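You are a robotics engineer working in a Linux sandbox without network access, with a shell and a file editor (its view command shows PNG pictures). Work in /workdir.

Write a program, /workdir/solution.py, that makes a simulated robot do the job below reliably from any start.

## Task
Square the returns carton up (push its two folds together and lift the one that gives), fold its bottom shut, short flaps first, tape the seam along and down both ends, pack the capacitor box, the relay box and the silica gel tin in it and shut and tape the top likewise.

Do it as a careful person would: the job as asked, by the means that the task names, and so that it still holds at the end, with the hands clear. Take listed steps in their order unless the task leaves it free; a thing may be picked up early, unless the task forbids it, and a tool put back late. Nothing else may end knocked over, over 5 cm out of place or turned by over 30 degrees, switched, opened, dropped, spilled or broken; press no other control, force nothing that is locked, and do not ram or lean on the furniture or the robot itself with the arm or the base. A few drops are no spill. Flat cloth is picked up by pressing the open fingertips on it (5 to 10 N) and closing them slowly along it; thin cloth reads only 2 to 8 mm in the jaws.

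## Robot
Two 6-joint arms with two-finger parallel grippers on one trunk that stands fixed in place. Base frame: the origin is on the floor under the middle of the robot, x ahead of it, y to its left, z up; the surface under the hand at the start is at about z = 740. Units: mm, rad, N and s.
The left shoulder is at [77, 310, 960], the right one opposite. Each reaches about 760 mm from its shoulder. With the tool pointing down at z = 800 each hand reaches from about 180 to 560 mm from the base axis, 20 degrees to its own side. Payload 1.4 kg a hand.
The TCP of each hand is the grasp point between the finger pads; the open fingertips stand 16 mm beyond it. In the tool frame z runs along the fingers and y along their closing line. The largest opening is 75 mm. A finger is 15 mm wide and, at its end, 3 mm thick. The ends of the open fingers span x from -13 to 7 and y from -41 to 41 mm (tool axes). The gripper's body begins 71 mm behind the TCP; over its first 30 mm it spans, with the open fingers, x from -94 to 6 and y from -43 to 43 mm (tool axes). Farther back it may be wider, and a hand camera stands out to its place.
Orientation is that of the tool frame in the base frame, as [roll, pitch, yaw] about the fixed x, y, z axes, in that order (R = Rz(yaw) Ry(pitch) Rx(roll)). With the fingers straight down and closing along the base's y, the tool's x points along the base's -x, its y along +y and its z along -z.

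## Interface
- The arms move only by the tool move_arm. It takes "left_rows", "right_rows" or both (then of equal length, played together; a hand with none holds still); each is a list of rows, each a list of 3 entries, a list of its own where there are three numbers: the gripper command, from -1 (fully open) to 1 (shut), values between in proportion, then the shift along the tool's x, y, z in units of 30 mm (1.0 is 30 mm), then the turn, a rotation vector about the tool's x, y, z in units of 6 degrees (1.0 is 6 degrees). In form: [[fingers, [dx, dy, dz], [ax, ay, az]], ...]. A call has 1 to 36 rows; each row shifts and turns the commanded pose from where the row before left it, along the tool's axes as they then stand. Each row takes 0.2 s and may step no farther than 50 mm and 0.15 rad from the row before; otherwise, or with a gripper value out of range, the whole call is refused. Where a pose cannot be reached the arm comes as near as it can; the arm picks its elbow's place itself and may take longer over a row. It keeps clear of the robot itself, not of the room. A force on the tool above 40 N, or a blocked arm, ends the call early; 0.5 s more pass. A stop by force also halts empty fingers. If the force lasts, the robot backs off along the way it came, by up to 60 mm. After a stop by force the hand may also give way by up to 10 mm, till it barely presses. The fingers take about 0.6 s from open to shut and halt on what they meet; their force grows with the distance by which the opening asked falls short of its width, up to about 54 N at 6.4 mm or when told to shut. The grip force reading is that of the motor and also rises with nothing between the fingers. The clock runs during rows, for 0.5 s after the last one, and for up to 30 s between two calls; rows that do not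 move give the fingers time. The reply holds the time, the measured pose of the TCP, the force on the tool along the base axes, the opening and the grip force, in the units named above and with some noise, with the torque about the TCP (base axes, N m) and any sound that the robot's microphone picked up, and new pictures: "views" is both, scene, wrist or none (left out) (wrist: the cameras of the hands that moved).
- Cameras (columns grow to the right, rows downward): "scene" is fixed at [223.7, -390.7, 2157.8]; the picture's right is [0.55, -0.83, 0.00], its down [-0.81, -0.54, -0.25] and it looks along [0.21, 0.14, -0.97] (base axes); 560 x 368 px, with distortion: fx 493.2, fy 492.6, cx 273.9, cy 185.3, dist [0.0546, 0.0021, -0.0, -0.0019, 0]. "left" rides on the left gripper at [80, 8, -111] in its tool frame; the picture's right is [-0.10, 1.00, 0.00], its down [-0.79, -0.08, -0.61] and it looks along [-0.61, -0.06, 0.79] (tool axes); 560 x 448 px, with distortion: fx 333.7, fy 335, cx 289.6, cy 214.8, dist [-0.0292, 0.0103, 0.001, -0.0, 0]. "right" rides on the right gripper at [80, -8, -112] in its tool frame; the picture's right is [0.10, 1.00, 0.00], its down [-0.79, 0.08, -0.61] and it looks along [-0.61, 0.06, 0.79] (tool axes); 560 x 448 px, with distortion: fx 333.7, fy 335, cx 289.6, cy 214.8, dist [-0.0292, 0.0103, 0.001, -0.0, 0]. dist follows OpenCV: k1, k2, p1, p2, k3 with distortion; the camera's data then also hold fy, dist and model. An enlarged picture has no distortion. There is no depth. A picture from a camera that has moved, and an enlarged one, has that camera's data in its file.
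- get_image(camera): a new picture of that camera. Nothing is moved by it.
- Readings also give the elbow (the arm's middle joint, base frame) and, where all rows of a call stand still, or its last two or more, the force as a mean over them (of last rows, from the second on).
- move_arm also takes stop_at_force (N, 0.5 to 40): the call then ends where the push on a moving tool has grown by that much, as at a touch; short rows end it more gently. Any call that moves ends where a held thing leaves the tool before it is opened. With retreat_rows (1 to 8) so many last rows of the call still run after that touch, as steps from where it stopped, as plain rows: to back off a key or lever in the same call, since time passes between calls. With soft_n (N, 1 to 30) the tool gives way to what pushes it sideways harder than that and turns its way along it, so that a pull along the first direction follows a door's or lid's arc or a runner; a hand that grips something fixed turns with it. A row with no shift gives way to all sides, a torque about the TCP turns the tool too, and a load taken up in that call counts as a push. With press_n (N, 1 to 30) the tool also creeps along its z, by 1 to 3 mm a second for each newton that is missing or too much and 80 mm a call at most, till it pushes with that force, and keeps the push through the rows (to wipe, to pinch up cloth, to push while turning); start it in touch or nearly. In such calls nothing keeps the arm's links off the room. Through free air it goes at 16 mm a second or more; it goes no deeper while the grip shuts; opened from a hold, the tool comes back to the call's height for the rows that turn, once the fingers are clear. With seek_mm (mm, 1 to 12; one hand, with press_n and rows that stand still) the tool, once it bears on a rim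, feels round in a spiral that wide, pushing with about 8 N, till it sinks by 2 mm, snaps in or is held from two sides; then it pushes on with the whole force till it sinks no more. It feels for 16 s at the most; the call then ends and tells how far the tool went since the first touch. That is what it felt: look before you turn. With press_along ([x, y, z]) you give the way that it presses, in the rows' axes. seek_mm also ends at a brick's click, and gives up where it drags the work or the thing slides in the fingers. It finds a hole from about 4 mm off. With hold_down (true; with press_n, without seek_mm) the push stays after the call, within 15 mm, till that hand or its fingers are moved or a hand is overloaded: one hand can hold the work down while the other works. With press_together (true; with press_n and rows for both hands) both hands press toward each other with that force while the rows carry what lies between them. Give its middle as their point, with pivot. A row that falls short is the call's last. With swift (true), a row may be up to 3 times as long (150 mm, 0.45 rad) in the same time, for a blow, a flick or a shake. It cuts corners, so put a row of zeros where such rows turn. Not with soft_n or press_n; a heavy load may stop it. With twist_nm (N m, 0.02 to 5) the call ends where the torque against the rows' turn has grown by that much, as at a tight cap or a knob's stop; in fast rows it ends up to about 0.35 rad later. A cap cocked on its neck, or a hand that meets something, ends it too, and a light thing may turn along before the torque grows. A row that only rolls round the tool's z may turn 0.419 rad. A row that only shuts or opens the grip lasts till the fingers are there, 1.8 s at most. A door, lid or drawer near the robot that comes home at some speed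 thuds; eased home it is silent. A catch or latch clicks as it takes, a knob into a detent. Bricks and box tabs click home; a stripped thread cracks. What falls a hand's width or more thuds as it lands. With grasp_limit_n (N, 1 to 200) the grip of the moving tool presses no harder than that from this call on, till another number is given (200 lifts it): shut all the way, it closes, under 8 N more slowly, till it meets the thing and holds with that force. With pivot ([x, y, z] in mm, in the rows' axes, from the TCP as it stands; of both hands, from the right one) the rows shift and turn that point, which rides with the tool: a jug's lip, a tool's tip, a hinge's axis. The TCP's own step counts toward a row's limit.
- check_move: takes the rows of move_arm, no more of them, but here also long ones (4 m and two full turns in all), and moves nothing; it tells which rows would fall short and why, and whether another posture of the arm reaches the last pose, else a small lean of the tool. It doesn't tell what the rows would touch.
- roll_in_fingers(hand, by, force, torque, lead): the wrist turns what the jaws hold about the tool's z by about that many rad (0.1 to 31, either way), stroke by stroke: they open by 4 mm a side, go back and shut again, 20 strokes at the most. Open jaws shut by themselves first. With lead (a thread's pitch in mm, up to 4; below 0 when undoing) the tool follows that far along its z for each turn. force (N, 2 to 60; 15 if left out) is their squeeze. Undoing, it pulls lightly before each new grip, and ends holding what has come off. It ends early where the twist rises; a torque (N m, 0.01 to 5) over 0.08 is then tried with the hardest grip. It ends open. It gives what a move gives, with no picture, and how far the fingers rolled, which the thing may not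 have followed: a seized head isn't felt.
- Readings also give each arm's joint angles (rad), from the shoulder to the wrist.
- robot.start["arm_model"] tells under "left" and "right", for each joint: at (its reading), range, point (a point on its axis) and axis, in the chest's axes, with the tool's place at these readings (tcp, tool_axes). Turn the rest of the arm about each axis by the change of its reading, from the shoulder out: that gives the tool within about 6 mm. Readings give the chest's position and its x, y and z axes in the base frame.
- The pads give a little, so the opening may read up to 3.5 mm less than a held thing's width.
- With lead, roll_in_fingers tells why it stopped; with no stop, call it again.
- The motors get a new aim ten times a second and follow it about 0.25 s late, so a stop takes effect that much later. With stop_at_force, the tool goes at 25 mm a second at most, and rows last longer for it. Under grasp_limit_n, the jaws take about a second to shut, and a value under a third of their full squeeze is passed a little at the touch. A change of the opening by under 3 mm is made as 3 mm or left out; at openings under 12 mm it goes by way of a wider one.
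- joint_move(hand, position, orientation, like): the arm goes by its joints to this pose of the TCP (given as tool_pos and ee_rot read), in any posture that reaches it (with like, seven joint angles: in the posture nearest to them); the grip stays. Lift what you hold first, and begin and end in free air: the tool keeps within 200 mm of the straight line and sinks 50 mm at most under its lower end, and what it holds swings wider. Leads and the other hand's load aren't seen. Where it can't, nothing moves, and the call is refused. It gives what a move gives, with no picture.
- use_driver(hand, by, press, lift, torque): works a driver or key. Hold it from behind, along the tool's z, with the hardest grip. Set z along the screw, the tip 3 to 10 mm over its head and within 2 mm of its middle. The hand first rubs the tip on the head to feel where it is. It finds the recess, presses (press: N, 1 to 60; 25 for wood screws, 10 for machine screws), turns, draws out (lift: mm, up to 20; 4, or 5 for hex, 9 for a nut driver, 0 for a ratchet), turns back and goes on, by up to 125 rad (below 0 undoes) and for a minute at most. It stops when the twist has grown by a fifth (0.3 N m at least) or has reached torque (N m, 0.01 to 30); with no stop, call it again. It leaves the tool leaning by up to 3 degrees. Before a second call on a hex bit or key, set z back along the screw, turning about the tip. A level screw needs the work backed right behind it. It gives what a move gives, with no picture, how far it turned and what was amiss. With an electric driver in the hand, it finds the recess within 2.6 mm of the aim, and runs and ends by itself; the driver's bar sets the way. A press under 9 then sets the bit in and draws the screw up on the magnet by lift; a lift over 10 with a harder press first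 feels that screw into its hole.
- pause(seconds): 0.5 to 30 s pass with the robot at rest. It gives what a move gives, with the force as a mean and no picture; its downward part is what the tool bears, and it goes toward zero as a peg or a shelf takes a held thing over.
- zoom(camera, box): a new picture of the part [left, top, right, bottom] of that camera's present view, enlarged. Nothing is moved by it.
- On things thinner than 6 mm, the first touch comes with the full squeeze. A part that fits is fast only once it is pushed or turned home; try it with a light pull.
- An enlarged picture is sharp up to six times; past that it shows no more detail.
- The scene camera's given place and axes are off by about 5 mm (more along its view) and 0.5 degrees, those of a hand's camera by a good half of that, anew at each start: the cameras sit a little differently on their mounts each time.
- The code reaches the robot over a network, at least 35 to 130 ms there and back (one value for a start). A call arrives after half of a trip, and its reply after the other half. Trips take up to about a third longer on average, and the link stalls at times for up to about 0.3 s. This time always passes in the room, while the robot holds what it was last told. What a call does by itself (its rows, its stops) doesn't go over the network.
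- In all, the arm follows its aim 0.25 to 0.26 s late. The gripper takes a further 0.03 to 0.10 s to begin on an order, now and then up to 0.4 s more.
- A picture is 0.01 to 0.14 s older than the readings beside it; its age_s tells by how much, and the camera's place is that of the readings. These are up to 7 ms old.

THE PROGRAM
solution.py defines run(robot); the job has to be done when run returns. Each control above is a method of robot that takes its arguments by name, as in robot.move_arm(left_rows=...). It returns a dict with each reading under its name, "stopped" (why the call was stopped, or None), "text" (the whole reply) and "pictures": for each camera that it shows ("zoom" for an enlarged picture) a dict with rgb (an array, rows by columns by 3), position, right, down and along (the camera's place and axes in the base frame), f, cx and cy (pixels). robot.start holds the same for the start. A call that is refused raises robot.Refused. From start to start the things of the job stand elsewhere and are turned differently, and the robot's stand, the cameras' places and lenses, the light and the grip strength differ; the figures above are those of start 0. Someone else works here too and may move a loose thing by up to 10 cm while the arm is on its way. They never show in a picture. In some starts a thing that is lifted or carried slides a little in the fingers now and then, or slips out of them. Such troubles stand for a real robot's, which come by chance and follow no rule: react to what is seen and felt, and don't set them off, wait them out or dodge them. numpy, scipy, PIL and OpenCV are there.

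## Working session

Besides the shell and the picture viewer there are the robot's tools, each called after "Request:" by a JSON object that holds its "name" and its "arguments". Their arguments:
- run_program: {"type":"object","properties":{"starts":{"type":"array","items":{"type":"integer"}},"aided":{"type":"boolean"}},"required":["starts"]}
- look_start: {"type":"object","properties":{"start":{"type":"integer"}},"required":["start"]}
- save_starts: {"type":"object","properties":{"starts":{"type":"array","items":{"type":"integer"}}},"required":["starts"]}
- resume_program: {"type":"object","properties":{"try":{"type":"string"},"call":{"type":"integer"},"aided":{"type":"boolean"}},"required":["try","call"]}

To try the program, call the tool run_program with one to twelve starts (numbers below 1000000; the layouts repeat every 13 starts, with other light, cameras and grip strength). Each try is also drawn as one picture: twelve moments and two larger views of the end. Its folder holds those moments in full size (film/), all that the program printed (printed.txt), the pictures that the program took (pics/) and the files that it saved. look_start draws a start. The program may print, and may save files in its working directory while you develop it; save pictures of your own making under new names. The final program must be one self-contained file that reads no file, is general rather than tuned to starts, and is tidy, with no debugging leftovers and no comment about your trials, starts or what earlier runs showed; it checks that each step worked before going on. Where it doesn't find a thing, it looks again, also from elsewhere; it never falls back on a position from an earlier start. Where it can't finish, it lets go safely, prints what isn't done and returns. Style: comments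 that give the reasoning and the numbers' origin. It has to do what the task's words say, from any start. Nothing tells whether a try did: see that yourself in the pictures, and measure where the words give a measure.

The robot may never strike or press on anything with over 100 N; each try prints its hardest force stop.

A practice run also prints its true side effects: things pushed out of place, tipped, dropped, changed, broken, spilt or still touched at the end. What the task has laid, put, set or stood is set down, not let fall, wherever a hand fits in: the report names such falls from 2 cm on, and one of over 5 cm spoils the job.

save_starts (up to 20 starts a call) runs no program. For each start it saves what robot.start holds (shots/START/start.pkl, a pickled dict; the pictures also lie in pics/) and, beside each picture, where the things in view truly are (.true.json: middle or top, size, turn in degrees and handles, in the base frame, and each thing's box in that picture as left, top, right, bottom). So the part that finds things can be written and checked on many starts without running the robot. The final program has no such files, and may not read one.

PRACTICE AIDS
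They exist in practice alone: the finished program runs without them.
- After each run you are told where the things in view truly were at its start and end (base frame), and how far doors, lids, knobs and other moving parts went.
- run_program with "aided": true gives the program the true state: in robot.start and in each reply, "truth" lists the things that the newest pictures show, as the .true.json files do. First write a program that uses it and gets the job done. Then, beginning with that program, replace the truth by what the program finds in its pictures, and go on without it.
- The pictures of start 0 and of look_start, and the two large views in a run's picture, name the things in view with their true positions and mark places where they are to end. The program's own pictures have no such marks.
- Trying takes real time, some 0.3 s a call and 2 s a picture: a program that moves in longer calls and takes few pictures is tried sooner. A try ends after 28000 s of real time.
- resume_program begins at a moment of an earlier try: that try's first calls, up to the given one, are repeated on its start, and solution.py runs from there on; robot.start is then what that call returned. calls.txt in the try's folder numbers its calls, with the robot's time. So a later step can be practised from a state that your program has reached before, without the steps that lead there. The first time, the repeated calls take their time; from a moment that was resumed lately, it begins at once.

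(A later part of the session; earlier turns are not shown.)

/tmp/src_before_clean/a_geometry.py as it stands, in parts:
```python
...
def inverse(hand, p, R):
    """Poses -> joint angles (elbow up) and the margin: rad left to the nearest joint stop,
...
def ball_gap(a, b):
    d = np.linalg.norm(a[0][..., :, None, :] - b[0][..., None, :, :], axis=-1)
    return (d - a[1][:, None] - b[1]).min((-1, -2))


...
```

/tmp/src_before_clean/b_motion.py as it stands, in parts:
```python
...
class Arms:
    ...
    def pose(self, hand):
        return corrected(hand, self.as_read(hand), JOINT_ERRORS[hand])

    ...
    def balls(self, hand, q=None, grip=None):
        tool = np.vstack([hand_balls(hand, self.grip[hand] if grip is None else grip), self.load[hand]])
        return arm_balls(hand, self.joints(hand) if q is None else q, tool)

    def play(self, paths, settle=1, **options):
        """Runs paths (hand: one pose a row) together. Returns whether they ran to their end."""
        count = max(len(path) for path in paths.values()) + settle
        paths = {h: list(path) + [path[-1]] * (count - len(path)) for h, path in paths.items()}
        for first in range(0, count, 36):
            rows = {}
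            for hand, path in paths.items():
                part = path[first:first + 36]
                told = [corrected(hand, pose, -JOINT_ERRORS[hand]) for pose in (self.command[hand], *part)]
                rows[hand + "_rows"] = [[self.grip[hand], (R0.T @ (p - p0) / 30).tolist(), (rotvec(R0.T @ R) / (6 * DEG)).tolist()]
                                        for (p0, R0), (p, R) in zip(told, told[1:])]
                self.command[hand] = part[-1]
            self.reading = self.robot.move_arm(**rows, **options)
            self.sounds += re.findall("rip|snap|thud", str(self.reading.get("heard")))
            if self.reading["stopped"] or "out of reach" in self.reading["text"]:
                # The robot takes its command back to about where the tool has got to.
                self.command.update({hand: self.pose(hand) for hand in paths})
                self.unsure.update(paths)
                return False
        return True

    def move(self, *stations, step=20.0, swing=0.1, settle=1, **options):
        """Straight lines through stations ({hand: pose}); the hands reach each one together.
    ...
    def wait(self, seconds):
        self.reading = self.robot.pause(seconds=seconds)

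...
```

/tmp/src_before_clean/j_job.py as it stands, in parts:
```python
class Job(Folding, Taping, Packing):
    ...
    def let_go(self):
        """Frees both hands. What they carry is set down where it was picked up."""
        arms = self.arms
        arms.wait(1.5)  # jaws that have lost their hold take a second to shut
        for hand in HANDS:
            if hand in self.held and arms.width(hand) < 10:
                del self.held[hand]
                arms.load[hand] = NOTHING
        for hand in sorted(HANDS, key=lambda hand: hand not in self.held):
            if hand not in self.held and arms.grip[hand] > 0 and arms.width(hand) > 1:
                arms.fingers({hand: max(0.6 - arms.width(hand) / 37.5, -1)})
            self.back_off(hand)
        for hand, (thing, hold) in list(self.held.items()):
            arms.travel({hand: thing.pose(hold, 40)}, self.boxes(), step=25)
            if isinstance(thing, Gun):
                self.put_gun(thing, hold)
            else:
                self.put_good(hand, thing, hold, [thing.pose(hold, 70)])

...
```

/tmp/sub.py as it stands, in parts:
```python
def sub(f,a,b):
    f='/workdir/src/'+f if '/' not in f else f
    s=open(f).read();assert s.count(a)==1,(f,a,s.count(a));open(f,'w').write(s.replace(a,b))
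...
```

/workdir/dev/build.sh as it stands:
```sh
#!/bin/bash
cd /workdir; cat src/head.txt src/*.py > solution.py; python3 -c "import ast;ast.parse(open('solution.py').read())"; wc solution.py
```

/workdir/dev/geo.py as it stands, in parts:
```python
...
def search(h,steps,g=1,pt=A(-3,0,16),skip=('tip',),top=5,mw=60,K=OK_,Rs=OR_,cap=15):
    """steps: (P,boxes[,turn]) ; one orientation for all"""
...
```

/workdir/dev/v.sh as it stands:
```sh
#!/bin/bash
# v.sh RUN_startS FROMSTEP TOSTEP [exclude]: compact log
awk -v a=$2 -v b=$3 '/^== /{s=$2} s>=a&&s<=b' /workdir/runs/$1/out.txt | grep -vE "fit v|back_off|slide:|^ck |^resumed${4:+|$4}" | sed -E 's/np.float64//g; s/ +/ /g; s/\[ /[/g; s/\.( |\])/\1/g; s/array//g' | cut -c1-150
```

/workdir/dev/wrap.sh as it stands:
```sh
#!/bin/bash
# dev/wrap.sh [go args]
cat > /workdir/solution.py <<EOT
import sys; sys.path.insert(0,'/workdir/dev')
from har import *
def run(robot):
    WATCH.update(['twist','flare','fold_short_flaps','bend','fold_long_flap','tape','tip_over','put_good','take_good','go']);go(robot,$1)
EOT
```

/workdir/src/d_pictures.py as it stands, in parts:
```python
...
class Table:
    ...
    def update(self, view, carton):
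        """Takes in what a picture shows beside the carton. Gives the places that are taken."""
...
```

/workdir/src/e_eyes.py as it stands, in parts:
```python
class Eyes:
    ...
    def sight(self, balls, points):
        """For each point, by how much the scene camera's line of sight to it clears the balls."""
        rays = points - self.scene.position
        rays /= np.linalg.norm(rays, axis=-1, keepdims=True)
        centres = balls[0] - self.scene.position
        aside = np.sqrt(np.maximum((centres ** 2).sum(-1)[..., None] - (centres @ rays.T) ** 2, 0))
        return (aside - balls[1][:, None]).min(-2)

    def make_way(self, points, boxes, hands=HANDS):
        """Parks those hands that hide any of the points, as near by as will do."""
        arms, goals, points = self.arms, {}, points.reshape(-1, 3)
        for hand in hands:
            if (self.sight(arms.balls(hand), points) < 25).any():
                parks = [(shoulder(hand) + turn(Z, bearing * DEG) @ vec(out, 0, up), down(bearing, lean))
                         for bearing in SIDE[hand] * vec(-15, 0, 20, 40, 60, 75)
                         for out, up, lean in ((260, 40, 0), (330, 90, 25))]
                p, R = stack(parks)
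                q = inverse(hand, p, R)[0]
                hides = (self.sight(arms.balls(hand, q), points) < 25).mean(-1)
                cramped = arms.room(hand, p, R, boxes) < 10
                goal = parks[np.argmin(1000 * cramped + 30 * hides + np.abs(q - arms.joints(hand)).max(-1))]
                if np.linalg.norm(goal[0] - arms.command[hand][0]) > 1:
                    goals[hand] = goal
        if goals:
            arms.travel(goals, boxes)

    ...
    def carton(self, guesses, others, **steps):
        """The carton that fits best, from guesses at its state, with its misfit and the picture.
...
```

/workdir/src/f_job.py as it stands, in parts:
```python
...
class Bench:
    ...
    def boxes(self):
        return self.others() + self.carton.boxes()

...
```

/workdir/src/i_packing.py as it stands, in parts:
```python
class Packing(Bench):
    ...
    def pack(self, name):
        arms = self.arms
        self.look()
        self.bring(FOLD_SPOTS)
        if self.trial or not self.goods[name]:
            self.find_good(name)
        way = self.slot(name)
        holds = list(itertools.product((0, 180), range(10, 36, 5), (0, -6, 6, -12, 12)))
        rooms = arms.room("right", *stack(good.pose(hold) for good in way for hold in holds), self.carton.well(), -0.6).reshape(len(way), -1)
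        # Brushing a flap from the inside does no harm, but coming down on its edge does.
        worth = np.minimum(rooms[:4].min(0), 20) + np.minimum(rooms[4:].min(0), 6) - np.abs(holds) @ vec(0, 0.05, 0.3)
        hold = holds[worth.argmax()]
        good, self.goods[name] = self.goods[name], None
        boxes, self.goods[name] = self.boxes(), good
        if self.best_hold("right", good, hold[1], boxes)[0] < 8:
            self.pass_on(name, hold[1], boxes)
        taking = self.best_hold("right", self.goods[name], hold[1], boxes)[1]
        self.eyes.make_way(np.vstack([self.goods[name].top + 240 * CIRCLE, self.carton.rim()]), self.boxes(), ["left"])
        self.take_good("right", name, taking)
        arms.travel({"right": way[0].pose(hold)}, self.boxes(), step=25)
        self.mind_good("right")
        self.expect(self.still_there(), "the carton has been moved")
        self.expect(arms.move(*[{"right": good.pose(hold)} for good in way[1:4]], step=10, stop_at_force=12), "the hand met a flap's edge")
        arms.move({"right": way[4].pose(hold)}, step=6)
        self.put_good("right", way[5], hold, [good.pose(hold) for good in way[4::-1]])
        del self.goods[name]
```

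```bash
cd /workdir; cat src/f_job.py
```

```text
# ----------------------------------------------------------------------------- the job
# Places (x, y, yaw) where both hands reach all round the carton, for folding and packing and for
# taping. The best comes first; the others lie ever farther to the right, away from the goods.
FOLD_SPOTS = np.linspace((450, -190, 5), (420, -265, -1), 16)
TAPE_SPOTS = np.linspace((450, -180, 39), (385, -245, 39), 14)
# The wrist can only hold the gun upright if it has taken it with the camera toward the head,
# and for that the gun has to lie like this.
GUN_READY, TAPING = Gun(430, -530, 50), Grasp(15, 1)
# Where a gun that has fallen plate up is turned over: its head points away from the shoulder.
GUN_UPSIDE_DOWN = Gun(480, -540, -20, -1)


class Bench:
    """What is known about the things on the table, and the ways to look at and shift the carton."""

    def __init__(self, robot):
        self.arms = Arms(robot)
        self.eyes = Eyes(self.arms)
        self.carton = self.table = self.gun = self.gun_home = None
        self.goods = {}  # those still on the table, by name; None for one that has not been found
        self.held = {}  # hand: the thing as it lay when it was picked up, and the hand's hold on it
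        self.trial = 0  # how often the present step has failed
        self.missed = 0 * Z  # where a hand last looked for a thing in vain

    @staticmethod
    def expect(condition, trouble):
        if not condition:
            raise Trouble(trouble)

    def confirm(self, seen, where, name):
        """A hand that does not see what it is about to take has it looked for anew.
        If it is then found in the same place, it was only glare that hid it."""
        again, self.missed = np.linalg.norm(where - self.missed) < 15, where * (not seen)
        self.expect(seen or again, "the %s is not where it was" % name)

    def others(self):
        """All that stands on the table besides the carton, as boxes."""
        things = [thing for thing in (self.gun, *self.goods.values()) if thing]
        held = [thing for thing, _ in self.held.values()]
        return self.table.tall + [b for thing in things if thing not in held for b in thing.boxes()]

    def boxes(self):
        return self.others() + self.carton.boxes()

    def gap(self, points):
        """How far places on the table are from all else that is on it."""
        level = points * vec(1, 1, 0) + (TABLE_Z + 20) * Z
        return np.minimum(self.table.gap(points), box_gaps((level, 0), self.others()))

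    def survey(self):
        """The joints' errors put a fingertip off by up to 3 cm, and the scene camera's a thing by up to 2 cm.
        The flat carton, seen by all three cameras, tells both. Then the other things are looked for."""
        arms, eyes = self.arms, self.eyes
        unknown = [box((500, 0, TABLE_Z), (700, 1600, 160)), box((850, -100, 880), (400, 800, 280))]
        in_use = grid(np.arange(260, 720, 50), np.arange(-720, 350, 50))
        eyes.make_way(in_use, unknown)
        eyes.cast = eyes.cast + colour_cast(eyes.view())
        flat = eyes.flat()
        shots = {hand: eyes.shots(hand, flat, unknown) for hand in HANDS}
        eyes.make_way(in_use, unknown)
        self.expect(eyes.flat().off(flat) < 8, "the carton has been moved")
        errors, self.carton, misfit = fit_joints(shots, flat)
        self.expect(misfit < 2.5, "the hands' pictures of the carton do not agree")
        eyes.shift = eyes.shift + self.carton.middle - flat.middle
        for hand in HANDS:
            arms.correct(hand, errors[hand])
        view = eyes.view()
        self.table = Table(view, self.carton)
        for name in ("relay box", "capacitor box", "silica gel tin"):
            self.goods[name] = self.spot_good(view, name)
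        self.find_gun()

    def spot_good(self, view, name):
        floor = box((self.table.near - 200, 0, TABLE_Z + 45), (400, 1600, 2))  # glare on it can pass for a white box
        return self.eyes.good(view, name, self.boxes() + [floor])

    def find_gun(self):
        """The scene camera may not take in the gun's corner of the table, so the right hand looks: first
        where the gun was, then farther out, where it may have fallen. Any glimpse of it is followed up."""
        places = (500, -560), (680, -560), (720, -400), (450, -690), (370, -520), (780, -680), (650, -200)
        spots = ([self.gun.centre] if self.gun else []) + [vec(x, y, TABLE_Z) for x, y in places]
        # Lying, the gun is 58 mm high. After a fall it may stand on its edge.
        boxes = self.boxes() + [box((600, -600, TABLE_Z), (700, 500, 130)), box((770, -580, TABLE_Z), (360, 500, 280))]

        def glimpses():
            for spot in spots:
                yield spot
                if spot is spots[1]:
                    gun, misfit = match_gun(self.eyes.view())
                    yield from [gun.centre] * int(misfit < 1)

        for spot in glimpses():
            for _ in range(3):
                spot = np.clip(spot, (280, -760, 0), (820, -150, 800))
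                view = self.eyes.peer("right", spot, Z, boxes, (250, 350, 450))
                gun, misfit = match_gun(view)
                hub, handle = (view.sees(part).mean() > 0.45 for part in gun.outline())
                if misfit < 0.4 and hub and handle and np.linalg.norm(gun.centre - spot) < 130:
                    self.gun = gun
                    return
                if misfit > 1:
                    break
                spot = gun.centre if hub else gun.at(Gun.HANDLE)
        raise Trouble("the tape gun is not to be found")

    def look(self, *other_states, **steps):
        """Finds the carton again, with the hands out of the way."""
        self.eyes.make_way(self.carton.outline(), self.boxes())
        carton, misfit, view = self.eyes.carton([self.carton, *other_states], self.others(), **steps)
        if misfit > 0.3:
            raise Trouble("the carton is not in the shape that it should have")
        self.carton = carton
        self.table.update(view, carton)
        return view

    def still_there(self, within=12):
        """Whether the carton is where it was, as far as the arms let it be seen."""
        view = self.eyes.about(self.carton, 45, self.others())
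        seen, misfit = fit_outline(view, board_mask(view), self.carton, dict(x=6, y=6))
        return np.linalg.norm(seen.middle - self.carton.middle) < within and misfit < 0.5

    def placed(self, carton, spots):
        """This carton at each of the spots, and well on the table."""
        return [carton.but(x=max(x, self.table.near + 110), y=y, yaw=yaw) for x, y, yaw in spots]

    def free_spot(self, carton, spots=FOLD_SPOTS, enough=20):
        return max(self.placed(carton, spots), key=lambda carton: min(self.gap(carton.rim()).min(), enough))

    @staticmethod
    def touches(carton):
        """Where fingertips may press the carton to shift it, in its own frame: (place, push,
        orientations of the hand), and the pairs of these that go together."""
        leans = list(itertools.product((0, -22, 22), (0, -25, 25)))
        if carton.skew < 35:  # anywhere on top of the flat carton, but well apart
            R = np.array([turn(X, a * DEG) @ turn(Y, b * DEG) @ down(heading) for a, b in leans for heading in range(0, 360, 45)])
            touches = [(vec(u, v, 10), -Z, R) for u in range(-160, 161, 80) for v in (-100, 0, 100)]
            return touches, [(i, j) for i, j in itertools.permutations(range(len(touches)), 2)
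                             if np.linalg.norm(touches[i][0] - touches[j][0]) > 150]
        touches, half = [], vec(124, 89 if carton.pitch else 52, 0)
        for axis, along, sign in itertools.product((X, Y) if carton.pitch else (X,), (0, -0.4, 0.4, -0.75, 0.75), (-1, 1)):
            inward = sign * axis
            # The fingers slant in toward the wall, so that only a tip touches it.
            slant, lean, heading = vec(*itertools.product((24, 38, 52), (0, -22, 22, -45, 45), range(0, 360, 30))).T
            R = turn(np.cross(inward, Z), slant * DEG) @ turn(inward, lean * DEG) @ down(heading)
            touches.append((half * (along * (X + Y - axis) - inward) + (carton.middle[2] - TABLE_Z + 15) * Z, inward, R))
        return touches, [(i, i ^ 1) for i in range(len(touches))]

    def shove_grips(self, way, tried):
        """The two touches that take the carton as far along a way as the arms can go, as
        {hand: (place, push, orientation)}, and that part of the way. Places that were tried in
        vain count for less."""
        arms, (touches, pairs) = self.arms, self.touches(way[0])
        stages = [(c, out, self.others() + c.boxes()) for c, out in ((way[0], 22), *((c, 0) for c in way))]

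        def reach(hand, where, push, R):
            room, score = np.full(len(R), 16.0), np.zeros(len(R))
            for done, (c, out, boxes) in enumerate(stages):
                on = room > 4
                tool = c.frame @ R[on]
                p = c.at(*(where - out * push)) + 8 * Z - tool @ FINGERTIP
                room[on] = np.minimum(room[on], arms.room(hand, p, tool, boxes, 1))
                score = np.where(room > 4, done + room / 20, score)
            # The flat side of a finger holds better on the board than its narrow edge does.
            pick = np.argmax(score - 0.5 * np.abs(R[:, :, 0] @ push) * (score > 0))
            return score[pick], (where, push, R[pick])

        plans, best = [], {hand: [reach(hand, *touch) for touch in touches] for hand in HANDS}
        for i, j in pairs:
            (a, left), (b, right) = best["left"][i], best["right"][j]
            vain = sum(np.allclose(left[0], where) for where in tried)
            off_middle = np.linalg.norm((left[0] + right[0])[:2]) / 2
            plans.append((min(a, b) * 0.4 ** vain - off_middle / 400, dict(left=left, right=right), way[:int(min(a, b))]))
        for _, grips, part in sorted(plans, key=lambda plan: -plan[0]):
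            if len(part) > 1 and ball_gap(*(
                    arms.balls(h, inverse(h, *stack(tip(h, c.frame @ R, c.at(*where)) for c in part))[0], 1)
                    for h, (where, _, R) in grips.items())).min() > 25:
                return grips, part
        return None, []

    def plan_shove(self, goal, tried):
        """Goes straight for the goal; where that gets nowhere, only slides or only turns."""
        now = self.carton
        for slide, spin in ((1, 1), (1, 0), (0, 1)):
            x, y, yaw = slide * (goal.x - now.x), slide * (goal.y - now.y), spin * wrap(goal.yaw - now.yaw)
            length = np.hypot(x, y) + 4 * abs(yaw)
            way = [now.moved(x=t * x, y=t * y, yaw=t * yaw) for t in np.linspace(0, 1, 2 + int(length / 35))]
            tightest = min(self.gap(now.rim()).min(), 0) - 8
            grips, way = self.shove_grips([*itertools.takewhile(lambda c: self.gap(c.rim()).min() > tightest, way)], tried)
            if way and length > 8:
                return grips, way
        raise Trouble("the hands cannot get at the carton to shift it")

    def both_bear(self, pushes, least):
        """Whether both hands push in these directions, with so much between them. The joints'
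        friction shifts a few newtons from one reading to the other."""
        forces = [-self.arms.force(hand) @ push for hand, push in pushes.items()]
        return min(forces) > 1.5 and sum(forces) > least

    def slide(self, grips, way):
        """Takes the carton along a way with two fingertips, which press it with 7.5 N.
        They hold on the board better than the board does on the mat."""
        arms, start = self.arms, way[0]
        flat, extra = start.skew < 35, {hand: 0 * Z for hand in HANDS}

        def poses(c, out=0.0, force=0.0):
            return {h: tip(h, c.frame @ R, c.at(*(where - out * push)) + extra[h], force * c.frame @ push)
                    for h, (where, push, R) in grips.items()}

        arms.travel(poses(start, 22), self.boxes(), dict(left=1, right=1))
        if not self.still_there():
            return
        for hand in HANDS if flat else ():
            level = start.at(*grips[hand][0])[2]
            extra[hand] = (arms.land(hand, level) - level) * Z
        arms.move(poses(start, 0 if flat else 4), poses(start, force=7.5), step=6, settle=3)
        if self.both_bear({h: start.frame @ push for h, (_, push, _) in grips.items()}, 7):
            offsets = {h: arms.point(h) - start.at(*where) for h, (where, _, _) in grips.items()}
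            for self.carton in (*way, way[-1]):
                across = self.carton.frame @ unit(grips["left"][0] - grips["right"][0])
                if not arms.move(poses(self.carton, force=7.5), step=10, swing=0.05):
                    break
                # The soft arms trail by a centimetre or two; that is made up for, but not against each other.
                short = {h: self.carton.at(*grips[h][0]) + offsets[h] - arms.point(h) for h in HANDS}
                for hand in HANDS:
                    change = short[hand] + across * (across @ (short[OTHER[hand]] - short[hand])) / 2
                    if flat:  # downward, a millimetre of the command makes about a newton
                        change[2] = arms.force(hand)[2] - 7.5
                    extra[hand] = np.clip(extra[hand] + 0.6 * change, -30, 30)
            arms.move(poses(self.carton, force=7.5), step=5)
        # The fingertips leave from where they are, so as not to take the carton along.
        for hand, (where, push, _) in grips.items():
            extra[hand] = arms.point(hand) - self.carton.at(*where)
        arms.move(poses(self.carton, 8), poses(self.carton, 28), step=8)

    def drag(self, hand, middle, radius, way, newtons):
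        """A thing that the jaws cannot get at is drawn along a way by the fingertips, which press
        on its top within a radius of its middle."""
        arms, bearing = self.arms, np.arctan2(*(middle - shoulder(hand))[1::-1]) / DEG

        def poses(option, up=0.0):
            share, lean, roll = option
            return [tip(hand, down(bearing, lean, 0, roll), middle + share * radius * unit(way) + done * way + (height + up) * Z, -force * Z)
                    for done, height, force in ((0, 35, 0), (0, 0, 0), (0, 0, newtons), (1, 0, newtons), (1, 0, -5), (1, 40, -5))]

        options = itertools.product((0.5, 1), range(20, 81, 10), (90, -90, 45, -45, 0))
        option = arms.easiest(hand, options, lambda option: poses(option)[:2], self.boxes(), 1, 3)
        arms.travel({hand: poses(option)[0]}, self.boxes(), {hand: 1})
        up = arms.land(hand, middle[2], 60) - middle[2]
        arms.move(*[{hand: pose} for pose in (poses(option, up)[2:] if up > -18 else poses(option)[:1])], step=10)

    def shove(self, goal, will_do):
        """Slides the carton toward a goal, in as many goes as it takes until its place will do."""
        tried = []
        while not will_do(self.carton):
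            if len(tried) > 5:
                raise Trouble("the carton could not be brought to where the hands can work on it")
            before = self.carton
            grips, way = self.plan_shove(goal, tried)
            self.slide(grips, way)
            self.look()
            if self.carton.off(way[-1]) > 0.6 * before.off(way[-1]):
                tried.append(grips["left"][0])

    def stands_at(self, carton, spots):
        """Whether the carton is at one of the spots, more exactly so after a failure."""
        return min(map(carton.off, self.placed(carton, spots))) < (20 if self.trial else 28)

    def bring(self, spots):
        self.shove(self.free_spot(self.carton, spots), lambda carton: self.stands_at(carton, spots))
```

```bash
cd /workdir; cat > /tmp/ed.py <<'EOF'
import sys;sys.path.insert(0,'dev')
from sub import *
sub('b_motion.py','''                # The robot takes its command back to about where the tool has got to.
                self.command.update({hand: self.pose(hand) for hand in paths})
                self.unsure.update(paths)
                return False''','''                # The robot takes its command back to about where the tool has got to.
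                # After a mishap it does so for both hands, even for one that was only pressing on something.
                mishap = re.search("left the tool|passed its limit", self.reading["text"])
                for hand in HANDS if mishap else paths:
                    self.command[hand] = self.pose(hand)
                    self.unsure.add(hand)
                return False''')
sub('e_eyes.py','''    def make_way(self, points, boxes, hands=HANDS):
        """Parks those hands that hide any of the points, as near by as will do."""
        arms, goals, points = self.arms, {}, points.reshape(-1, 3)
        for hand in hands:
            if (self.sight(arms.balls(hand), points) < 25).any():
''','''    def make_way(self, points, boxes, hands=HANDS, wanted=None):
        """Parks those hands that hide any of the points, or that come within 7 cm of the balls
        where the other arm is wanted next, as near by as will do."""
        arms, goals, points = self.arms, {}, points.reshape(-1, 3)

        def bother(balls):
            return 30 * (self.sight(balls, points) < 25).mean(-1) + (np.maximum(70 - ball_gap(balls, wanted), 0) if wanted else 0)

        for hand in hands:
            if bother(arms.balls(hand)):
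''')
sub('e_eyes.py','''                hides = (self.sight(arms.balls(hand, q), points) < 25).mean(-1)
''','')
sub('e_eyes.py','1000 * cramped + 30 * hides + ','1000 * cramped + bother(arms.balls(hand, q)) + ')
sub('i_packing.py','''        self.eyes.make_way(np.vstack([self.goods[name].top + 240 * CIRCLE, self.carton.rim()]), self.boxes(), ["left"])
''','''        wanted = arms.balls("right", inverse("right", *self.goods[name].pose(taking, 35))[0], -1)
        self.eyes.make_way(np.vstack([self.goods[name].top + 240 * CIRCLE, self.carton.rim()]), self.boxes(), ["left"], wanted)
''')
sub('j_job.py','''        arms.wait(1.5)  # jaws that have lost their hold take a second to shut
''','''        arms.wait(1.5)  # jaws that have lost their hold take a second to shut
        arms.unsure.update(HANDS)
''')
EOF
python3 /tmp/ed.py; export OMP_NUM_THREADS=1; LAST=11 G="Trying|GAVE|FAILED|DONE|WARN|grip|END" dev/mocks.sh 109 11 127 140 141x 2>/dev/null | head -30; python3 dev/ck.py 109 127 11; python3 dev/ck.py 109 141 7
```

```text
--- 127
   grip take_good right silica gel tin (0, 30, 0)
WARN hits right -2 ball 36 row 0 of 1
   grip take_flaps {'right': (0, 0, 0, 1, 0)}
   grip take_flaps {'left': (2, 103, -74, -1)}
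   grip take_flaps {'left': (0, -103, 74, 1)}
WARN reach right -0.03 [ 83.7  13.  131.7 -40.6 -56.7 -40.6]
WARN reach right -0.01 [ 82.4  12.1 133.7 -41.8 -56.6 -42.7]
WARN reach right 0.01 [ 81.6  11.8 134.6 -41.6 -59.5 -47.7]
WARN reach right 0.01 [ 81.6  13.  135.2 -43.2 -59.4 -47.2]
WARN reach right 0.01 [ 81.6  15.3 136.2 -46.4 -59.3 -46.6]
WARN reach right 0.01 [ 81.6  17.7 136.9 -49.5 -59.3 -46.6]
WARN reach right 0.01 [ 81.6  20.2 137.5 -52.6 -59.3 -46.6]
WARN reach right 0.01 [ 81.6  23.5 138.1 -56.4 -59.3 -46.6]
WARN reach right 0.01 [ 81.5  22.1 137.8 -56.5 -58.2 -45.6]
WARN hits right -4 ball 40 row 6 of 7
WARN hits right -4 ball 40 row 0 of 1
WARN hits right -3 ball 40 row 6 of 7
WARN hits right -3 ball 40 row 0 of 1
DONE
END t=1245
WARN reach right -0.03 [ 83.7  13.  131.7 -40.6 -56.7 -40.6]   after      @ [-142,12,52] 
WARN reach right -0.01 [ 82.4  12.1 133.7 -41.8 -56.6 -42.7]   after      @ [-142,-8,52] 
WARN reach right 0.01 [ 81.6  11.8 134.6 -41.6 -59.5 -47.7]   after      @ [-136,-9,52] 
WARN reach right 0.01 [ 81.6  13.  135.2 -43.2 -59.4 -47.2]   after      @ [-136,-9,52] 
WARN reach right 0.01 [ 81.6  15.3 136.2 -46.4 -59.3 -46.6]   after      @ [-136,-22,52]
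WARN reach right 0.01 [ 81.6  17.7 136.9 -49.5 -59.3 -46.6]   after      @ [-136,-34,52]
WARN reach right 0.01 [ 81.6  20.2 137.5 -52.6 -59.3 -46.6]   after      @ [-136,-46,52]
WARN reach right 0.01 [ 81.6  23.5 138.1 -56.4 -59.3 -46.6]   after      @ [-136,-58,52]
--- 140
call 453 clock 908.2 ['453 908.4 s check_move\n']
call 238 clock 533.6 ['238 534.3 s check_move\n']
```

```bash
cd /workdir; dev/wrap.sh "last=7"; cat solution.py
```

```text
import sys; sys.path.insert(0,'/workdir/dev')
from har import *
def run(robot):
    WATCH.update(['twist','flare','fold_short_flaps','bend','fold_long_flap','tape','tip_over','put_good','take_good','go']);go(robot,last=7)
```

Request:
{"name": "resume_program", "arguments": {"try": "109_start141", "call": 238, "aided": true}}

```text
start 141: the program ran to its end; ended at 861 s after 186 calls; force stops 0; side effects: none; picture: runs/110_start141/film.png
truly, at the start (base frame, mm): returns carton middle [520.0, -140.0, 742.0], turned -90.0 degrees; capacitor box middle [646.0, 77.0, 769.0], turned -45.0 degrees; returns carton inside top [475.0, -140.0, 828.0], turned -90.0 degrees; relay box middle [532.0, 140.0, 766.0], turned -90.0 degrees; silica gel tin middle [417.0, 123.0, 771.0], turned 75.0 degrees; returns carton left bottom flap middle [430.0, -105.0, 749.0], turned to 0.0 degrees (shut 90.0, open 0.0); returns carton front bottom flap middle [426.0, -140.0, 742.0], turned to 0.0 degrees (shut 90.0, open 0.0); returns carton back bottom flap middle [426.0, -310.0, 752.0], turned to 0.0 degrees (shut 90.0, open 0.0); returns carton left wall middle [520.0, -105.0, 749.0], turned to 2.0 degrees (shut 90.0, open 0.0); returns carton right bottom flap middle [430.0, -345.0, 745.0], turned to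 -0.0 degrees (shut 90.0, open 0.0); returns carton back wall middle [520.0, -310.0, 752.0], turned to 178.0 degrees (shut 90.0, open 0.0)
truly, at the end (base frame, mm): returns carton middle [406.0, -232.0, 876.0], turned -44.0 degrees; capacitor box middle [646.0, 77.0, 769.0], turned -45.0 degrees; returns carton inside top [467.0, -170.0, 921.0], turned -44.0 degrees; relay box middle [532.0, 140.0, 766.0], turned -90.0 degrees; silica gel tin middle [417.0, 123.0, 771.0], turned 75.0 degrees; returns carton right wall middle [556.0, -256.0, 876.0], turned to 88.6 degrees (shut 90.0, open 0.0); returns carton left wall middle [381.0, -86.0, 876.0], turned to 88.6 degrees (shut 90.0, open 0.0); returns carton right bottom flap middle [525.0, -225.0, 923.0], turned to 90.0 degrees (shut 90.0, open 0.0); returns carton left bottom flap middle [411.0, -117.0, 923.0], turned to 90.0 degrees (shut 90.0, open 0.0); returns carton right top flap middle [556.0, -256.0, 787.0], turned to -0.0 degrees (shut 90.0, open 0.0); returns carton left top flap middle [381.0, -86.0, 787.0], turned to 0.2 degrees (shut 90.0, open 0.0); returns carton front bottom flap middle [436.0, -201.0, 927.0], turned to 90.2 degrees (shut 90.0, open 0.0); returns carton front top flap middle [407.0, -232.0, 783.0], turned to 0.2 degrees (shut 90.0, open 0.0); returns carton back bottom flap middle [500.0, -141.0, 927.0], turned to 90.3 degrees (shut 90.0, open 0.0); red tape gun middle [442.0, -527.0, 769.0], turned 50.0 degrees; returns carton back wall middle [530.0, -110.0, 876.0], turned to 91.4 degrees (shut 90.0, open 0.0)
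truly, parts that move: returns carton left bottom flap turns from 90 (shut) to 0 (open) degrees: 0 at the start, -19.3 to 123.1 on the way, 90 at the end; returns carton front bottom flap turns from 90 (shut) to 0 (open) degrees: 0 at the start, -9 to 90.3 on the way, 90.2 at the end; returns carton back bottom flap turns from 90 (shut) to 0 (open) degrees: 0 at the start, -9.5 to 90.3 on the way, 90.3 at the end; returns carton left wall turns from 90 (shut) to 0 (open) degrees: 2 at the start, 2 to 127 on the way, 88.6 at the end; returns carton right bottom flap turns from 90 (shut) to 0 (open) degrees: -0 at the start, -2.6 to 124.6 on the way, 90 at the end; returns carton back wall turns from 90 (shut) to 0 (open) degrees: 178 at the start, 53 to 178 on the way, 91.4 at the end; returns carton left top flap turns from 90 (shut) to 0 (open) degrees: 0 at the start, 0 to 1.4 on the way, 0.2 at the end; returns carton front top flap turns from 90 (shut) to 0 (open) degrees: 0 at the start, -2.5 to 7.6 on the way, 0.2 at the end
```

```bash
cd /workdir; dev/v.sh 110_start141 7 7 "@| T " | cut -c1-130 | head -70
```

```text
== 7 tape the bottom call=238 t=534 real=0 cpu=1
 shove C(450,-180,y39,p90,s88) -> C(450,-180,y39,p90,s88) [(([-124., 0., 151]), ([0.8, 0 , -0.6])), (([124., 0., 151]), ([-0.6, 0.
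 look t=559 C(447,-176,y41,p90,s88)
 take_gun:138 t=565 | r [484 -602 806] e=[-1 1 2] F=[0 0 1] w=60.4
 take_gun:139 t=568 | r [484 -602 767] e=[-1 0 3] F=[0 0 1] w=60.4
 take_gun:140 t=569 | r [484 -603 757] e=[-1 0 3] F=[1 0 -1] w=60.4
 take_gun:141 t=571 | r [484 -602 757] e=[0 1 3] F=[-1 1 2] w=21.8
 lift_gun:147 t=572 | r [474 -598 775] e=[-10 4 -6] F=[2 -2 -5] w=21.8
 carry_gun:201 t=576 | r [405 -585 780] e=[-4 -4 -2] F=[-3 4 -3] w=21.8
WARN hits right -3 ball 40 row 6 of 7
 put_gun:155 t=578 | r [409 -583 756] e=[-1 -2 4] F=[0 -1 5] w=21.8
WARN hits right -3 ball 40 row 0 of 1
 put_gun:156 t=581 | r [408 -583 757] e=[-1 -3 5] F=[0 0 0] w=59.8
 put_gun:159 t=582 | r [409 -579 825] e=[-1 1 0] F=[0 0 -1] w=59.8
 tape:247 t=594 | l [427 -156 934] e=[18 -23 29] F=[-1 2 11]
 tape:249 t=596 | l [430 -159 932] e=[24 -31 38] F=[0 1 13] w=46.8
 take_gun:138 t=606 | r [406 -588 803] e=[-1 2 3] F=[0 0 0] w=59.8
 take_gun:139 t=608 | r [406 -588 763] e=[-1 2 3] F=[0 -1 1] w=59.8
 take_gun:140 t=610 | r [406 -589 753] e=[-1 1 4] F=[0 1 0] w=59.8
 take_gun:141 t=611 | r [406 -588 753] e=[-1 1 4] F=[2 -4 2] w=21.8
 lift_gun:147 t=613 | r [402 -594 773] e=[-4 -4 -5] F=[0 0 -5] w=21.8
 | heard: thud stopped in row 24 (right hand): the held thing left the tool; the commanded pose is now the measured one
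 tape:269 t=623 | l [437 -168 991] e=[-7 9 -16] F=[-2 3 -1] w=46.8
Trying to tape the bottom: an arm was stopped on its way.
WARN reach left 0.01 [-51.6 49.5 36.4 52.2 2 -1.9]
WARN reach left 0.02 [-51.6 47.6 38.3 52.2 2 -2 ]
 look t=635 C(445,-167,y41,p90,s90)
 match_gun G(736,-496,y85) 1 0.11
 match_gun G(736,-495,y86) 1 0.16
 gun G(736,-495,y86) 1
 land:109 STOP t=653 | r [709 -464 827] e=[0 0 0] F=[-1 1 -1]
 land:109 STOP t=658 | r [717 -465 798] e=[0 0 0] F=[-4 1 1]
 land right 798
 drag:251 t=666 | r [554 -486 840] e=[5 -1 -10] F=[0 -1 0]
 match_gun G(610,-498,y113) 1 0.21
 gun G(610,-498,y113) 1
 land:109 STOP t=681 | r [568 -476 796] e=[0 0 0] F=[0 0 0]
 land right 796
 drag:251 t=688 | r [429 -500 841] e=[-1 0 -1] F=[1 0 -1]
 match_gun G(494,-504,y135) 1 0.05
 gun G(494,-504,y135) 1
 take_gun:138 t=698 | r [557 -544 805] e=[0 1 2] F=[0 0 0] w=60.0
 take_gun:139 t=701 | r [556 -545 765] e=[-1 0 1] F=[-2 1 0] w=60.0
 take_gun:140 t=702 | r [556 -545 754] e=[-1 0 1] F=[-1 0 0] w=60.0
 take_gun:141 t=704 | r [556 -544 752] e=[-1 1 -2] F=[-3 1 0] w=21.8
 lift_gun:147 t=706 | r [556 -545 777] e=[-1 0 -4] F=[1 0 -6] w=21.8
 carry_gun:201 t=710 | r [395 -598 780] e=[-2 -1 -3] F=[0 0 -4] w=21.8
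WARN hits right -3 ball 40 row 6 of 7
 put_gun:155 t=713 | r [397 -597 752] e=[1 -1 0] F=[4 -2 0] w=21.8
WARN hits right -3 ball 40 row 0 of 1
 put_gun:156 t=714 | r [397 -597 751] e=[1 -1 0] F=[0 0 2] w=59.8
 put_gun:159 t=716 | r [396 -596 824] e=[0 0 -1] F=[1 0 0] w=59.8
 tape:247 t=725 | l [430 -145 934] e=[22 -22 29] F=[0 0 12]
 tape:249 t=727 | l [433 -149 932] e=[28 -30 37] F=[-1 2 13] w=46.4
 take_gun:138 t=732 | r [406 -589 801] e=[-1 0 1] F=[0 1 1] w=59.8
 take_gun:139 t=734 | r [406 -589 761] e=[-1 0 1] F=[0 0 0] w=59.8
 take_gun:140 t=736 | r [406 -589 751] e=[-1 -1 1] F=[0 1 1] w=59.8
 take_gun:141 t=737 | r [406 -589 751] e=[-1 0 1] F=[-3 2 2] w=21.8
 lift_gun:147 t=739 | r [403 -594 771] e=[-4 -5 -7] F=[-1 2 -4] w=21.8
 band 9 -1
 | heard: rip
 | heard: rip
 | heard: rip
 | heard: rip
 | heard: rip
 | heard: rip
 | heard: rip
 | heard: rip
 tape:261 t=779 | l [442 -154 990] e=[4 0 0] F=[0 1 -1] w=46.4
 tape:262 t=781 | l [441 -153 990] e=[3 2 0] F=[0 -1 0]
```

```bash
cd /workdir; dev/build.sh; cat src/head.txt; python3 -m pyflakes solution.py 2>&1 | head; cp solution.py dev/final_v1.py
```

```text
  2451  17928 136710 solution.py
"""Squares up a flat carton, shuts and tapes its bottom, packs three goods in it, and shuts and tapes its top.

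The arms are soft and their readings are off by centimetres. So the job begins by measuring the joints'
errors with the cameras, and a force is made by commanding a pose as far beyond a thing as the joints yield.
Every step looks before it acts and checks its outcome. One that fails is tried again from a fresh look.
"""
python3.13: No module named pyflakes
```

Request:
{"name": "run_program", "arguments": {"starts": [149,150,151,152,153,154,155,156,157,158,159,160]}}

```text
start 149: the program ran to its end; ended at 1505 s after 570 calls; force stops 0; side effects: none; picture: runs/111_start149/film.png
truly, at the start (base frame, mm): returns carton middle [491.0, -7.0, 742.0], turned -85.0 degrees; capacitor box middle [599.0, 328.0, 769.0], turned -21.0 degrees; returns carton inside top [446.0, -11.0, 828.0], turned -85.0 degrees; relay box middle [494.0, 263.0, 766.0], turned -79.0 degrees; silica gel tin middle [611.0, 190.0, 769.0], turned -178.0 degrees; returns carton back bottom flap middle [412.0, -184.0, 752.0], turned to 0.0 degrees (shut 90.0, open 0.0); returns carton front bottom flap middle [397.0, -15.0, 742.0], turned to 0.0 degrees (shut 90.0, open 0.0); returns carton left bottom flap middle [398.0, 21.0, 749.0], turned to 0.0 degrees (shut 90.0, open 0.0); returns carton back wall middle [505.0, -176.0, 752.0], turned to 178.0 degrees (shut 90.0, open 0.0); returns carton left wall middle [488.0, 28.0, 749.0], turned to 2.0 degrees (shut 90.0, open 0.0); returns carton back top flap middle [599.0, -168.0, 752.0], turned to 0.0 degrees (shut 90.0, open 0.0); returns carton front top flap middle [584.0, 1.0, 742.0], turned to 0.0 degrees (shut 90.0, open 0.0); returns carton left top flap middle [578.0, 36.0, 749.0], turned to 0.0 degrees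 (shut 90.0, open 0.0); returns board middle [492.0, 263.0, 744.0], turned -79.0 degrees
truly, at the end (base frame, mm): returns carton middle [524.0, -114.0, 792.0], turned -50.0 degrees; red tape gun middle [489.0, -468.0, 769.0], turned -13.0 degrees; returns carton right top flap middle [509.0, -231.0, 839.0], turned to 90.0 degrees (shut 90.0, open 0.0); returns carton back top flap middle [424.0, -199.0, 843.0], turned to 90.2 degrees (shut 90.0, open 0.0); returns carton back wall middle [391.0, -226.0, 792.0], turned to 90.1 degrees (shut 90.0, open 0.0); returns carton right wall middle [536.0, -264.0, 792.0], turned to 89.9 degrees (shut 90.0, open 0.0); returns board middle [492.0, 263.0, 744.0], turned -79.0 degrees; returns carton front top flap middle [491.0, -142.0, 843.0], turned to 90.3 degrees (shut 90.0, open 0.0); returns carton back bottom flap middle [424.0, -199.0, 742.0], turned to 90.0 degrees (shut 90.0, open 0.0); returns carton left top flap middle [407.0, -110.0, 839.0], turned to 90.0 degrees (shut 90.0, open 0.0); returns carton left wall middle [379.0, -77.0, 792.0], turned to 89.9 degrees (shut 90.0, open 0.0); returns carton front bottom flap middle [491.0, -142.0, 742.0], turned to 90.0 degrees (shut 90.0, open 0.0); returns carton left bottom flap middle [407.0, -110.0, 745.0], turned to 89.7 degrees (shut 90.0, open 0.0)
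truly, parts that move: returns carton back bottom flap turns from 90 (shut) to 0 (open) degrees: 0 at the start, -10.7 to 90.3 on the way, 90 at the end; returns carton front bottom flap turns from 90 (shut) to 0 (open) degrees: 0 at the start, -8.4 to 90.3 on the way, 90 at the end; returns carton left bottom flap turns from 90 (shut) to 0 (open) degrees: 0 at the start, -18.5 to 121 on the way, 89.7 at the end; returns carton back wall turns from 90 (shut) to 0 (open) degrees: 178 at the start, 51.1 to 178 on the way, 90.1 at the end; returns carton left wall turns from 90 (shut) to 0 (open) degrees: 2 at the start, 2 to 128.9 on the way, 89.9 at the end; returns carton back top flap turns from 90 (shut) to 0 (open) degrees: 0 at the start, -0.6 to 90.3 on the way, 90.2 at the end; returns carton front top flap turns from 90 (shut) to 0 (open) degrees: 0 at the start, -14.5 to 90.3 on the way, 90.3 at the end; returns carton left top flap turns from 90 (shut) to 0 (open) degrees: 0 at the start, 0 to 111.6 on the way, 90 at the end
Trying to pack the silica gel tin: the silica gel tin is not in the hand.
The carton is packed and taped.

start 150: the program ran to its end; ended at 1417 s after 562 calls; force stops 0; side effects: none; picture: runs/111_start150/film.png
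truly, at the start (base frame, mm): returns carton middle [315.0, -110.0, 742.0], turned -92.0 degrees; capacitor box middle [507.0, 168.0, 769.0], turned -67.0 degrees; returns carton inside top [271.0, -108.0, 828.0], turned -92.0 degrees; relay box middle [387.0, 141.0, 766.0], turned -81.0 degrees; silica gel tin middle [274.0, 119.0, 771.0], turned 143.0 degrees; returns board middle [385.0, 141.0, 744.0], turned -81.0 degrees; returns carton left bottom flap middle [227.0, -71.0, 749.0], turned to 0.0 degrees (shut 90.0, open 0.0); returns carton front bottom flap middle [222.0, -106.0, 742.0], turned to 0.0 degrees (shut 90.0, open 0.0); returns carton left wall middle [317.0, -74.0, 749.0], turned to 2.0 degrees (shut 90.0, open 0.0); returns carton left top flap middle [406.0, -78.0, 749.0], turned to 0.0 degrees (shut 90.0, open 0.0); returns carton front top flap middle [409.0, -113.0, 742.0], turned to 0.0 degrees (shut 90.0, open 0.0); returns carton back bottom flap middle [215.0, -276.0, 752.0], turned to 0.0 degrees (shut 90.0, open 0.0); returns carton back wall middle [309.0, -279.0, 752.0], turned to 178.0 degrees (shut 90.0, open 0.0); returns carton back top flap middle [403.0, -283.0, 752.0], turned to 0.0 degrees (shut 90.0, open 0.0)
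truly, at the end (base frame, mm): returns carton middle [532.0, -114.0, 792.0], turned -53.0 degrees; returns carton left wall middle [390.0, -70.0, 792.0], turned to 88.9 degrees (shut 90.0, open 0.0); returns carton left top flap middle [416.0, -104.0, 839.0], turned to 90.0 degrees (shut 90.0, open 0.0); returns board middle [385.0, 141.0, 744.0], turned -81.0 degrees; returns carton left bottom flap middle [416.0, -104.0, 745.0], turned to 89.7 degrees (shut 90.0, open 0.0); returns carton front top flap middle [497.0, -140.0, 843.0], turned to 90.3 degrees (shut 90.0, open 0.0); returns carton back top flap middle [429.0, -195.0, 843.0], turned to 90.2 degrees (shut 90.0, open 0.0); returns carton front bottom flap middle [497.0, -140.0, 742.0], turned to 90.0 degrees (shut 90.0, open 0.0); returns carton back bottom flap middle [429.0, -195.0, 742.0], turned to 90.0 degrees (shut 90.0, open 0.0); returns carton back wall middle [395.0, -221.0, 792.0], turned to 91.1 degrees (shut 90.0, open 0.0); red tape gun middle [364.0, -609.0, 769.0], turned -8.0 degrees; returns carton right top flap middle [510.0, -231.0, 839.0], turned to 90.0 degrees (shut 90.0, open 0.0); returns carton right wall middle [536.0, -265.0, 792.0], turned to 88.9 degrees (shut 90.0, open 0.0)
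truly, parts that move: returns carton left bottom flap turns from 90 (shut) to 0 (open) degrees: 0 at the start, -16.8 to 121.8 on the way, 89.7 at the end; returns carton front bottom flap turns from 90 (shut) to 0 (open) degrees: 0 at the start, -9.8 to 90.3 on the way, 90 at the end; returns carton left wall turns from 90 (shut) to 0 (open) degrees: 2 at the start, 2 to 128.5 on the way, 88.9 at the end; returns carton left top flap turns from 90 (shut) to 0 (open) degrees: 0 at the start, 0 to 110.5 on the way, 90 at the end; returns carton front top flap turns from 90 (shut) to 0 (open) degrees: 0 at the start, -20.7 to 90.3 on the way, 90.3 at the end; returns carton back bottom flap turns from 90 (shut) to 0 (open) degrees: 0 at the start, -11.6 to 90.3 on the way, 90 at the end; returns carton back wall turns from 90 (shut) to 0 (open) degrees: 178 at the start, 51.5 to 178 on the way, 91.1 at the end; returns carton back top flap turns from 90 (shut) to 0 (open) degrees: 0 at the start, -3.1 to 90.3 on the way, 90.2 at the end
Trying to square it up: the carton does not stay square.
Trying to pack the capacitor box: the carton has been moved.
The carton is packed and taped.

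start 151: the program ran to its end; ended at 1339 s after 495 calls; force stops 0; side effects: none; picture: runs/111_start151/film.png
truly, at the start (base frame, mm): returns carton middle [435.0, -224.0, 742.0], turned -92.0 degrees; capacitor box middle [573.0, 7.0, 769.0], turned 3.0 degrees; returns carton inside top [390.0, -223.0, 828.0], turned -92.0 degrees; relay box middle [480.0, 104.0, 766.0], turned -108.0 degrees; silica gel tin middle [401.0, 77.0, 771.0], turned 65.0 degrees; returns carton front bottom flap middle [341.0, -221.0, 742.0], turned to 0.0 degrees (shut 90.0, open 0.0); returns carton left bottom flap middle [346.0, -186.0, 749.0], turned to 0.0 degrees (shut 90.0, open 0.0); returns carton back bottom flap middle [335.0, -391.0, 752.0], turned to 0.0 degrees (shut 90.0, open 0.0); returns carton left wall middle [436.0, -189.0, 749.0], turned to 2.0 degrees (shut 90.0, open 0.0); returns carton back wall middle [428.0, -394.0, 752.0], turned to 178.0 degrees (shut 90.0, open 0.0); returns carton left top flap middle [526.0, -193.0, 749.0], turned to 0.0 degrees (shut 90.0, open 0.0); returns carton front top flap middle [528.0, -228.0, 742.0], turned to 0.0 degrees (shut 90.0, open 0.0); returns carton back top flap middle [522.0, -398.0, 752.0], turned to 0.0 degrees (shut 90.0, open 0.0); returns board middle [478.0, 105.0, 744.0], turned -108.0 degrees
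truly, at the end (base frame, mm): returns carton middle [516.0, -126.0, 792.0], turned -51.0 degrees; returns carton left top flap middle [401.0, -121.0, 839.0], turned to 90.0 degrees (shut 90.0, open 0.0); returns carton left wall middle [373.0, -88.0, 792.0], turned to 88.8 degrees (shut 90.0, open 0.0); returns carton back top flap middle [417.0, -211.0, 843.0], turned to 90.2 degrees (shut 90.0, open 0.0); returns carton left bottom flap middle [401.0, -121.0, 745.0], turned to 89.7 degrees (shut 90.0, open 0.0); returns carton front top flap middle [483.0, -154.0, 843.0], turned to 90.3 degrees (shut 90.0, open 0.0); red tape gun middle [464.0, -654.0, 769.0], turned 8.0 degrees; returns carton back wall middle [384.0, -239.0, 792.0], turned to 91.2 degrees (shut 90.0, open 0.0); returns board middle [478.0, 105.0, 744.0], turned -108.0 degrees; returns carton back bottom flap middle [417.0, -211.0, 742.0], turned to 90.0 degrees (shut 90.0, open 0.0); returns carton front bottom flap middle [483.0, -154.0, 742.0], turned to 90.0 degrees (shut 90.0, open 0.0); returns carton right top flap middle [499.0, -244.0, 839.0], turned to 90.0 degrees (shut 90.0, open 0.0); returns carton right wall middle [527.0, -277.0, 792.0], turned to 88.8 degrees (shut 90.0, open 0.0)
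truly, parts that move: returns carton front bottom flap turns from 90 (shut) to 0 (open) degrees: 0 at the start, -9.2 to 90.3 on the way, 90 at the end; returns carton left bottom flap turns from 90 (shut) to 0 (open) degrees: 0 at the start, -18.4 to 123.1 on the way, 89.7 at the end; returns carton back bottom flap turns from 90 (shut) to 0 (open) degrees: 0 at the start, -10.7 to 90.3 on the way, 90 at the end; returns carton left wall turns from 90 (shut) to 0 (open) degrees: 2 at the start, 2 to 128.4 on the way, 88.8 at the end; returns carton back wall turns from 90 (shut) to 0 (open) degrees: 178 at the start, 51.6 to 178 on the way, 91.2 at the end; returns carton left top flap turns from 90 (shut) to 0 (open) degrees: 0 at the start, 0 to 111.4 on the way, 90 at the end; returns carton front top flap turns from 90 (shut) to 0 (open) degrees: 0 at the start, -17.1 to 90.3 on the way, 90.3 at the end; returns carton back top flap turns from 90 (shut) to 0 (open) degrees: 0 at the start, -0.6 to 90.3 on the way, 90.2 at the end
The carton is packed and taped.

start 152: the program ran to its end; ended at 1814 s after 720 calls; force stops 0; side effects: none; picture: runs/111_start152/film.png
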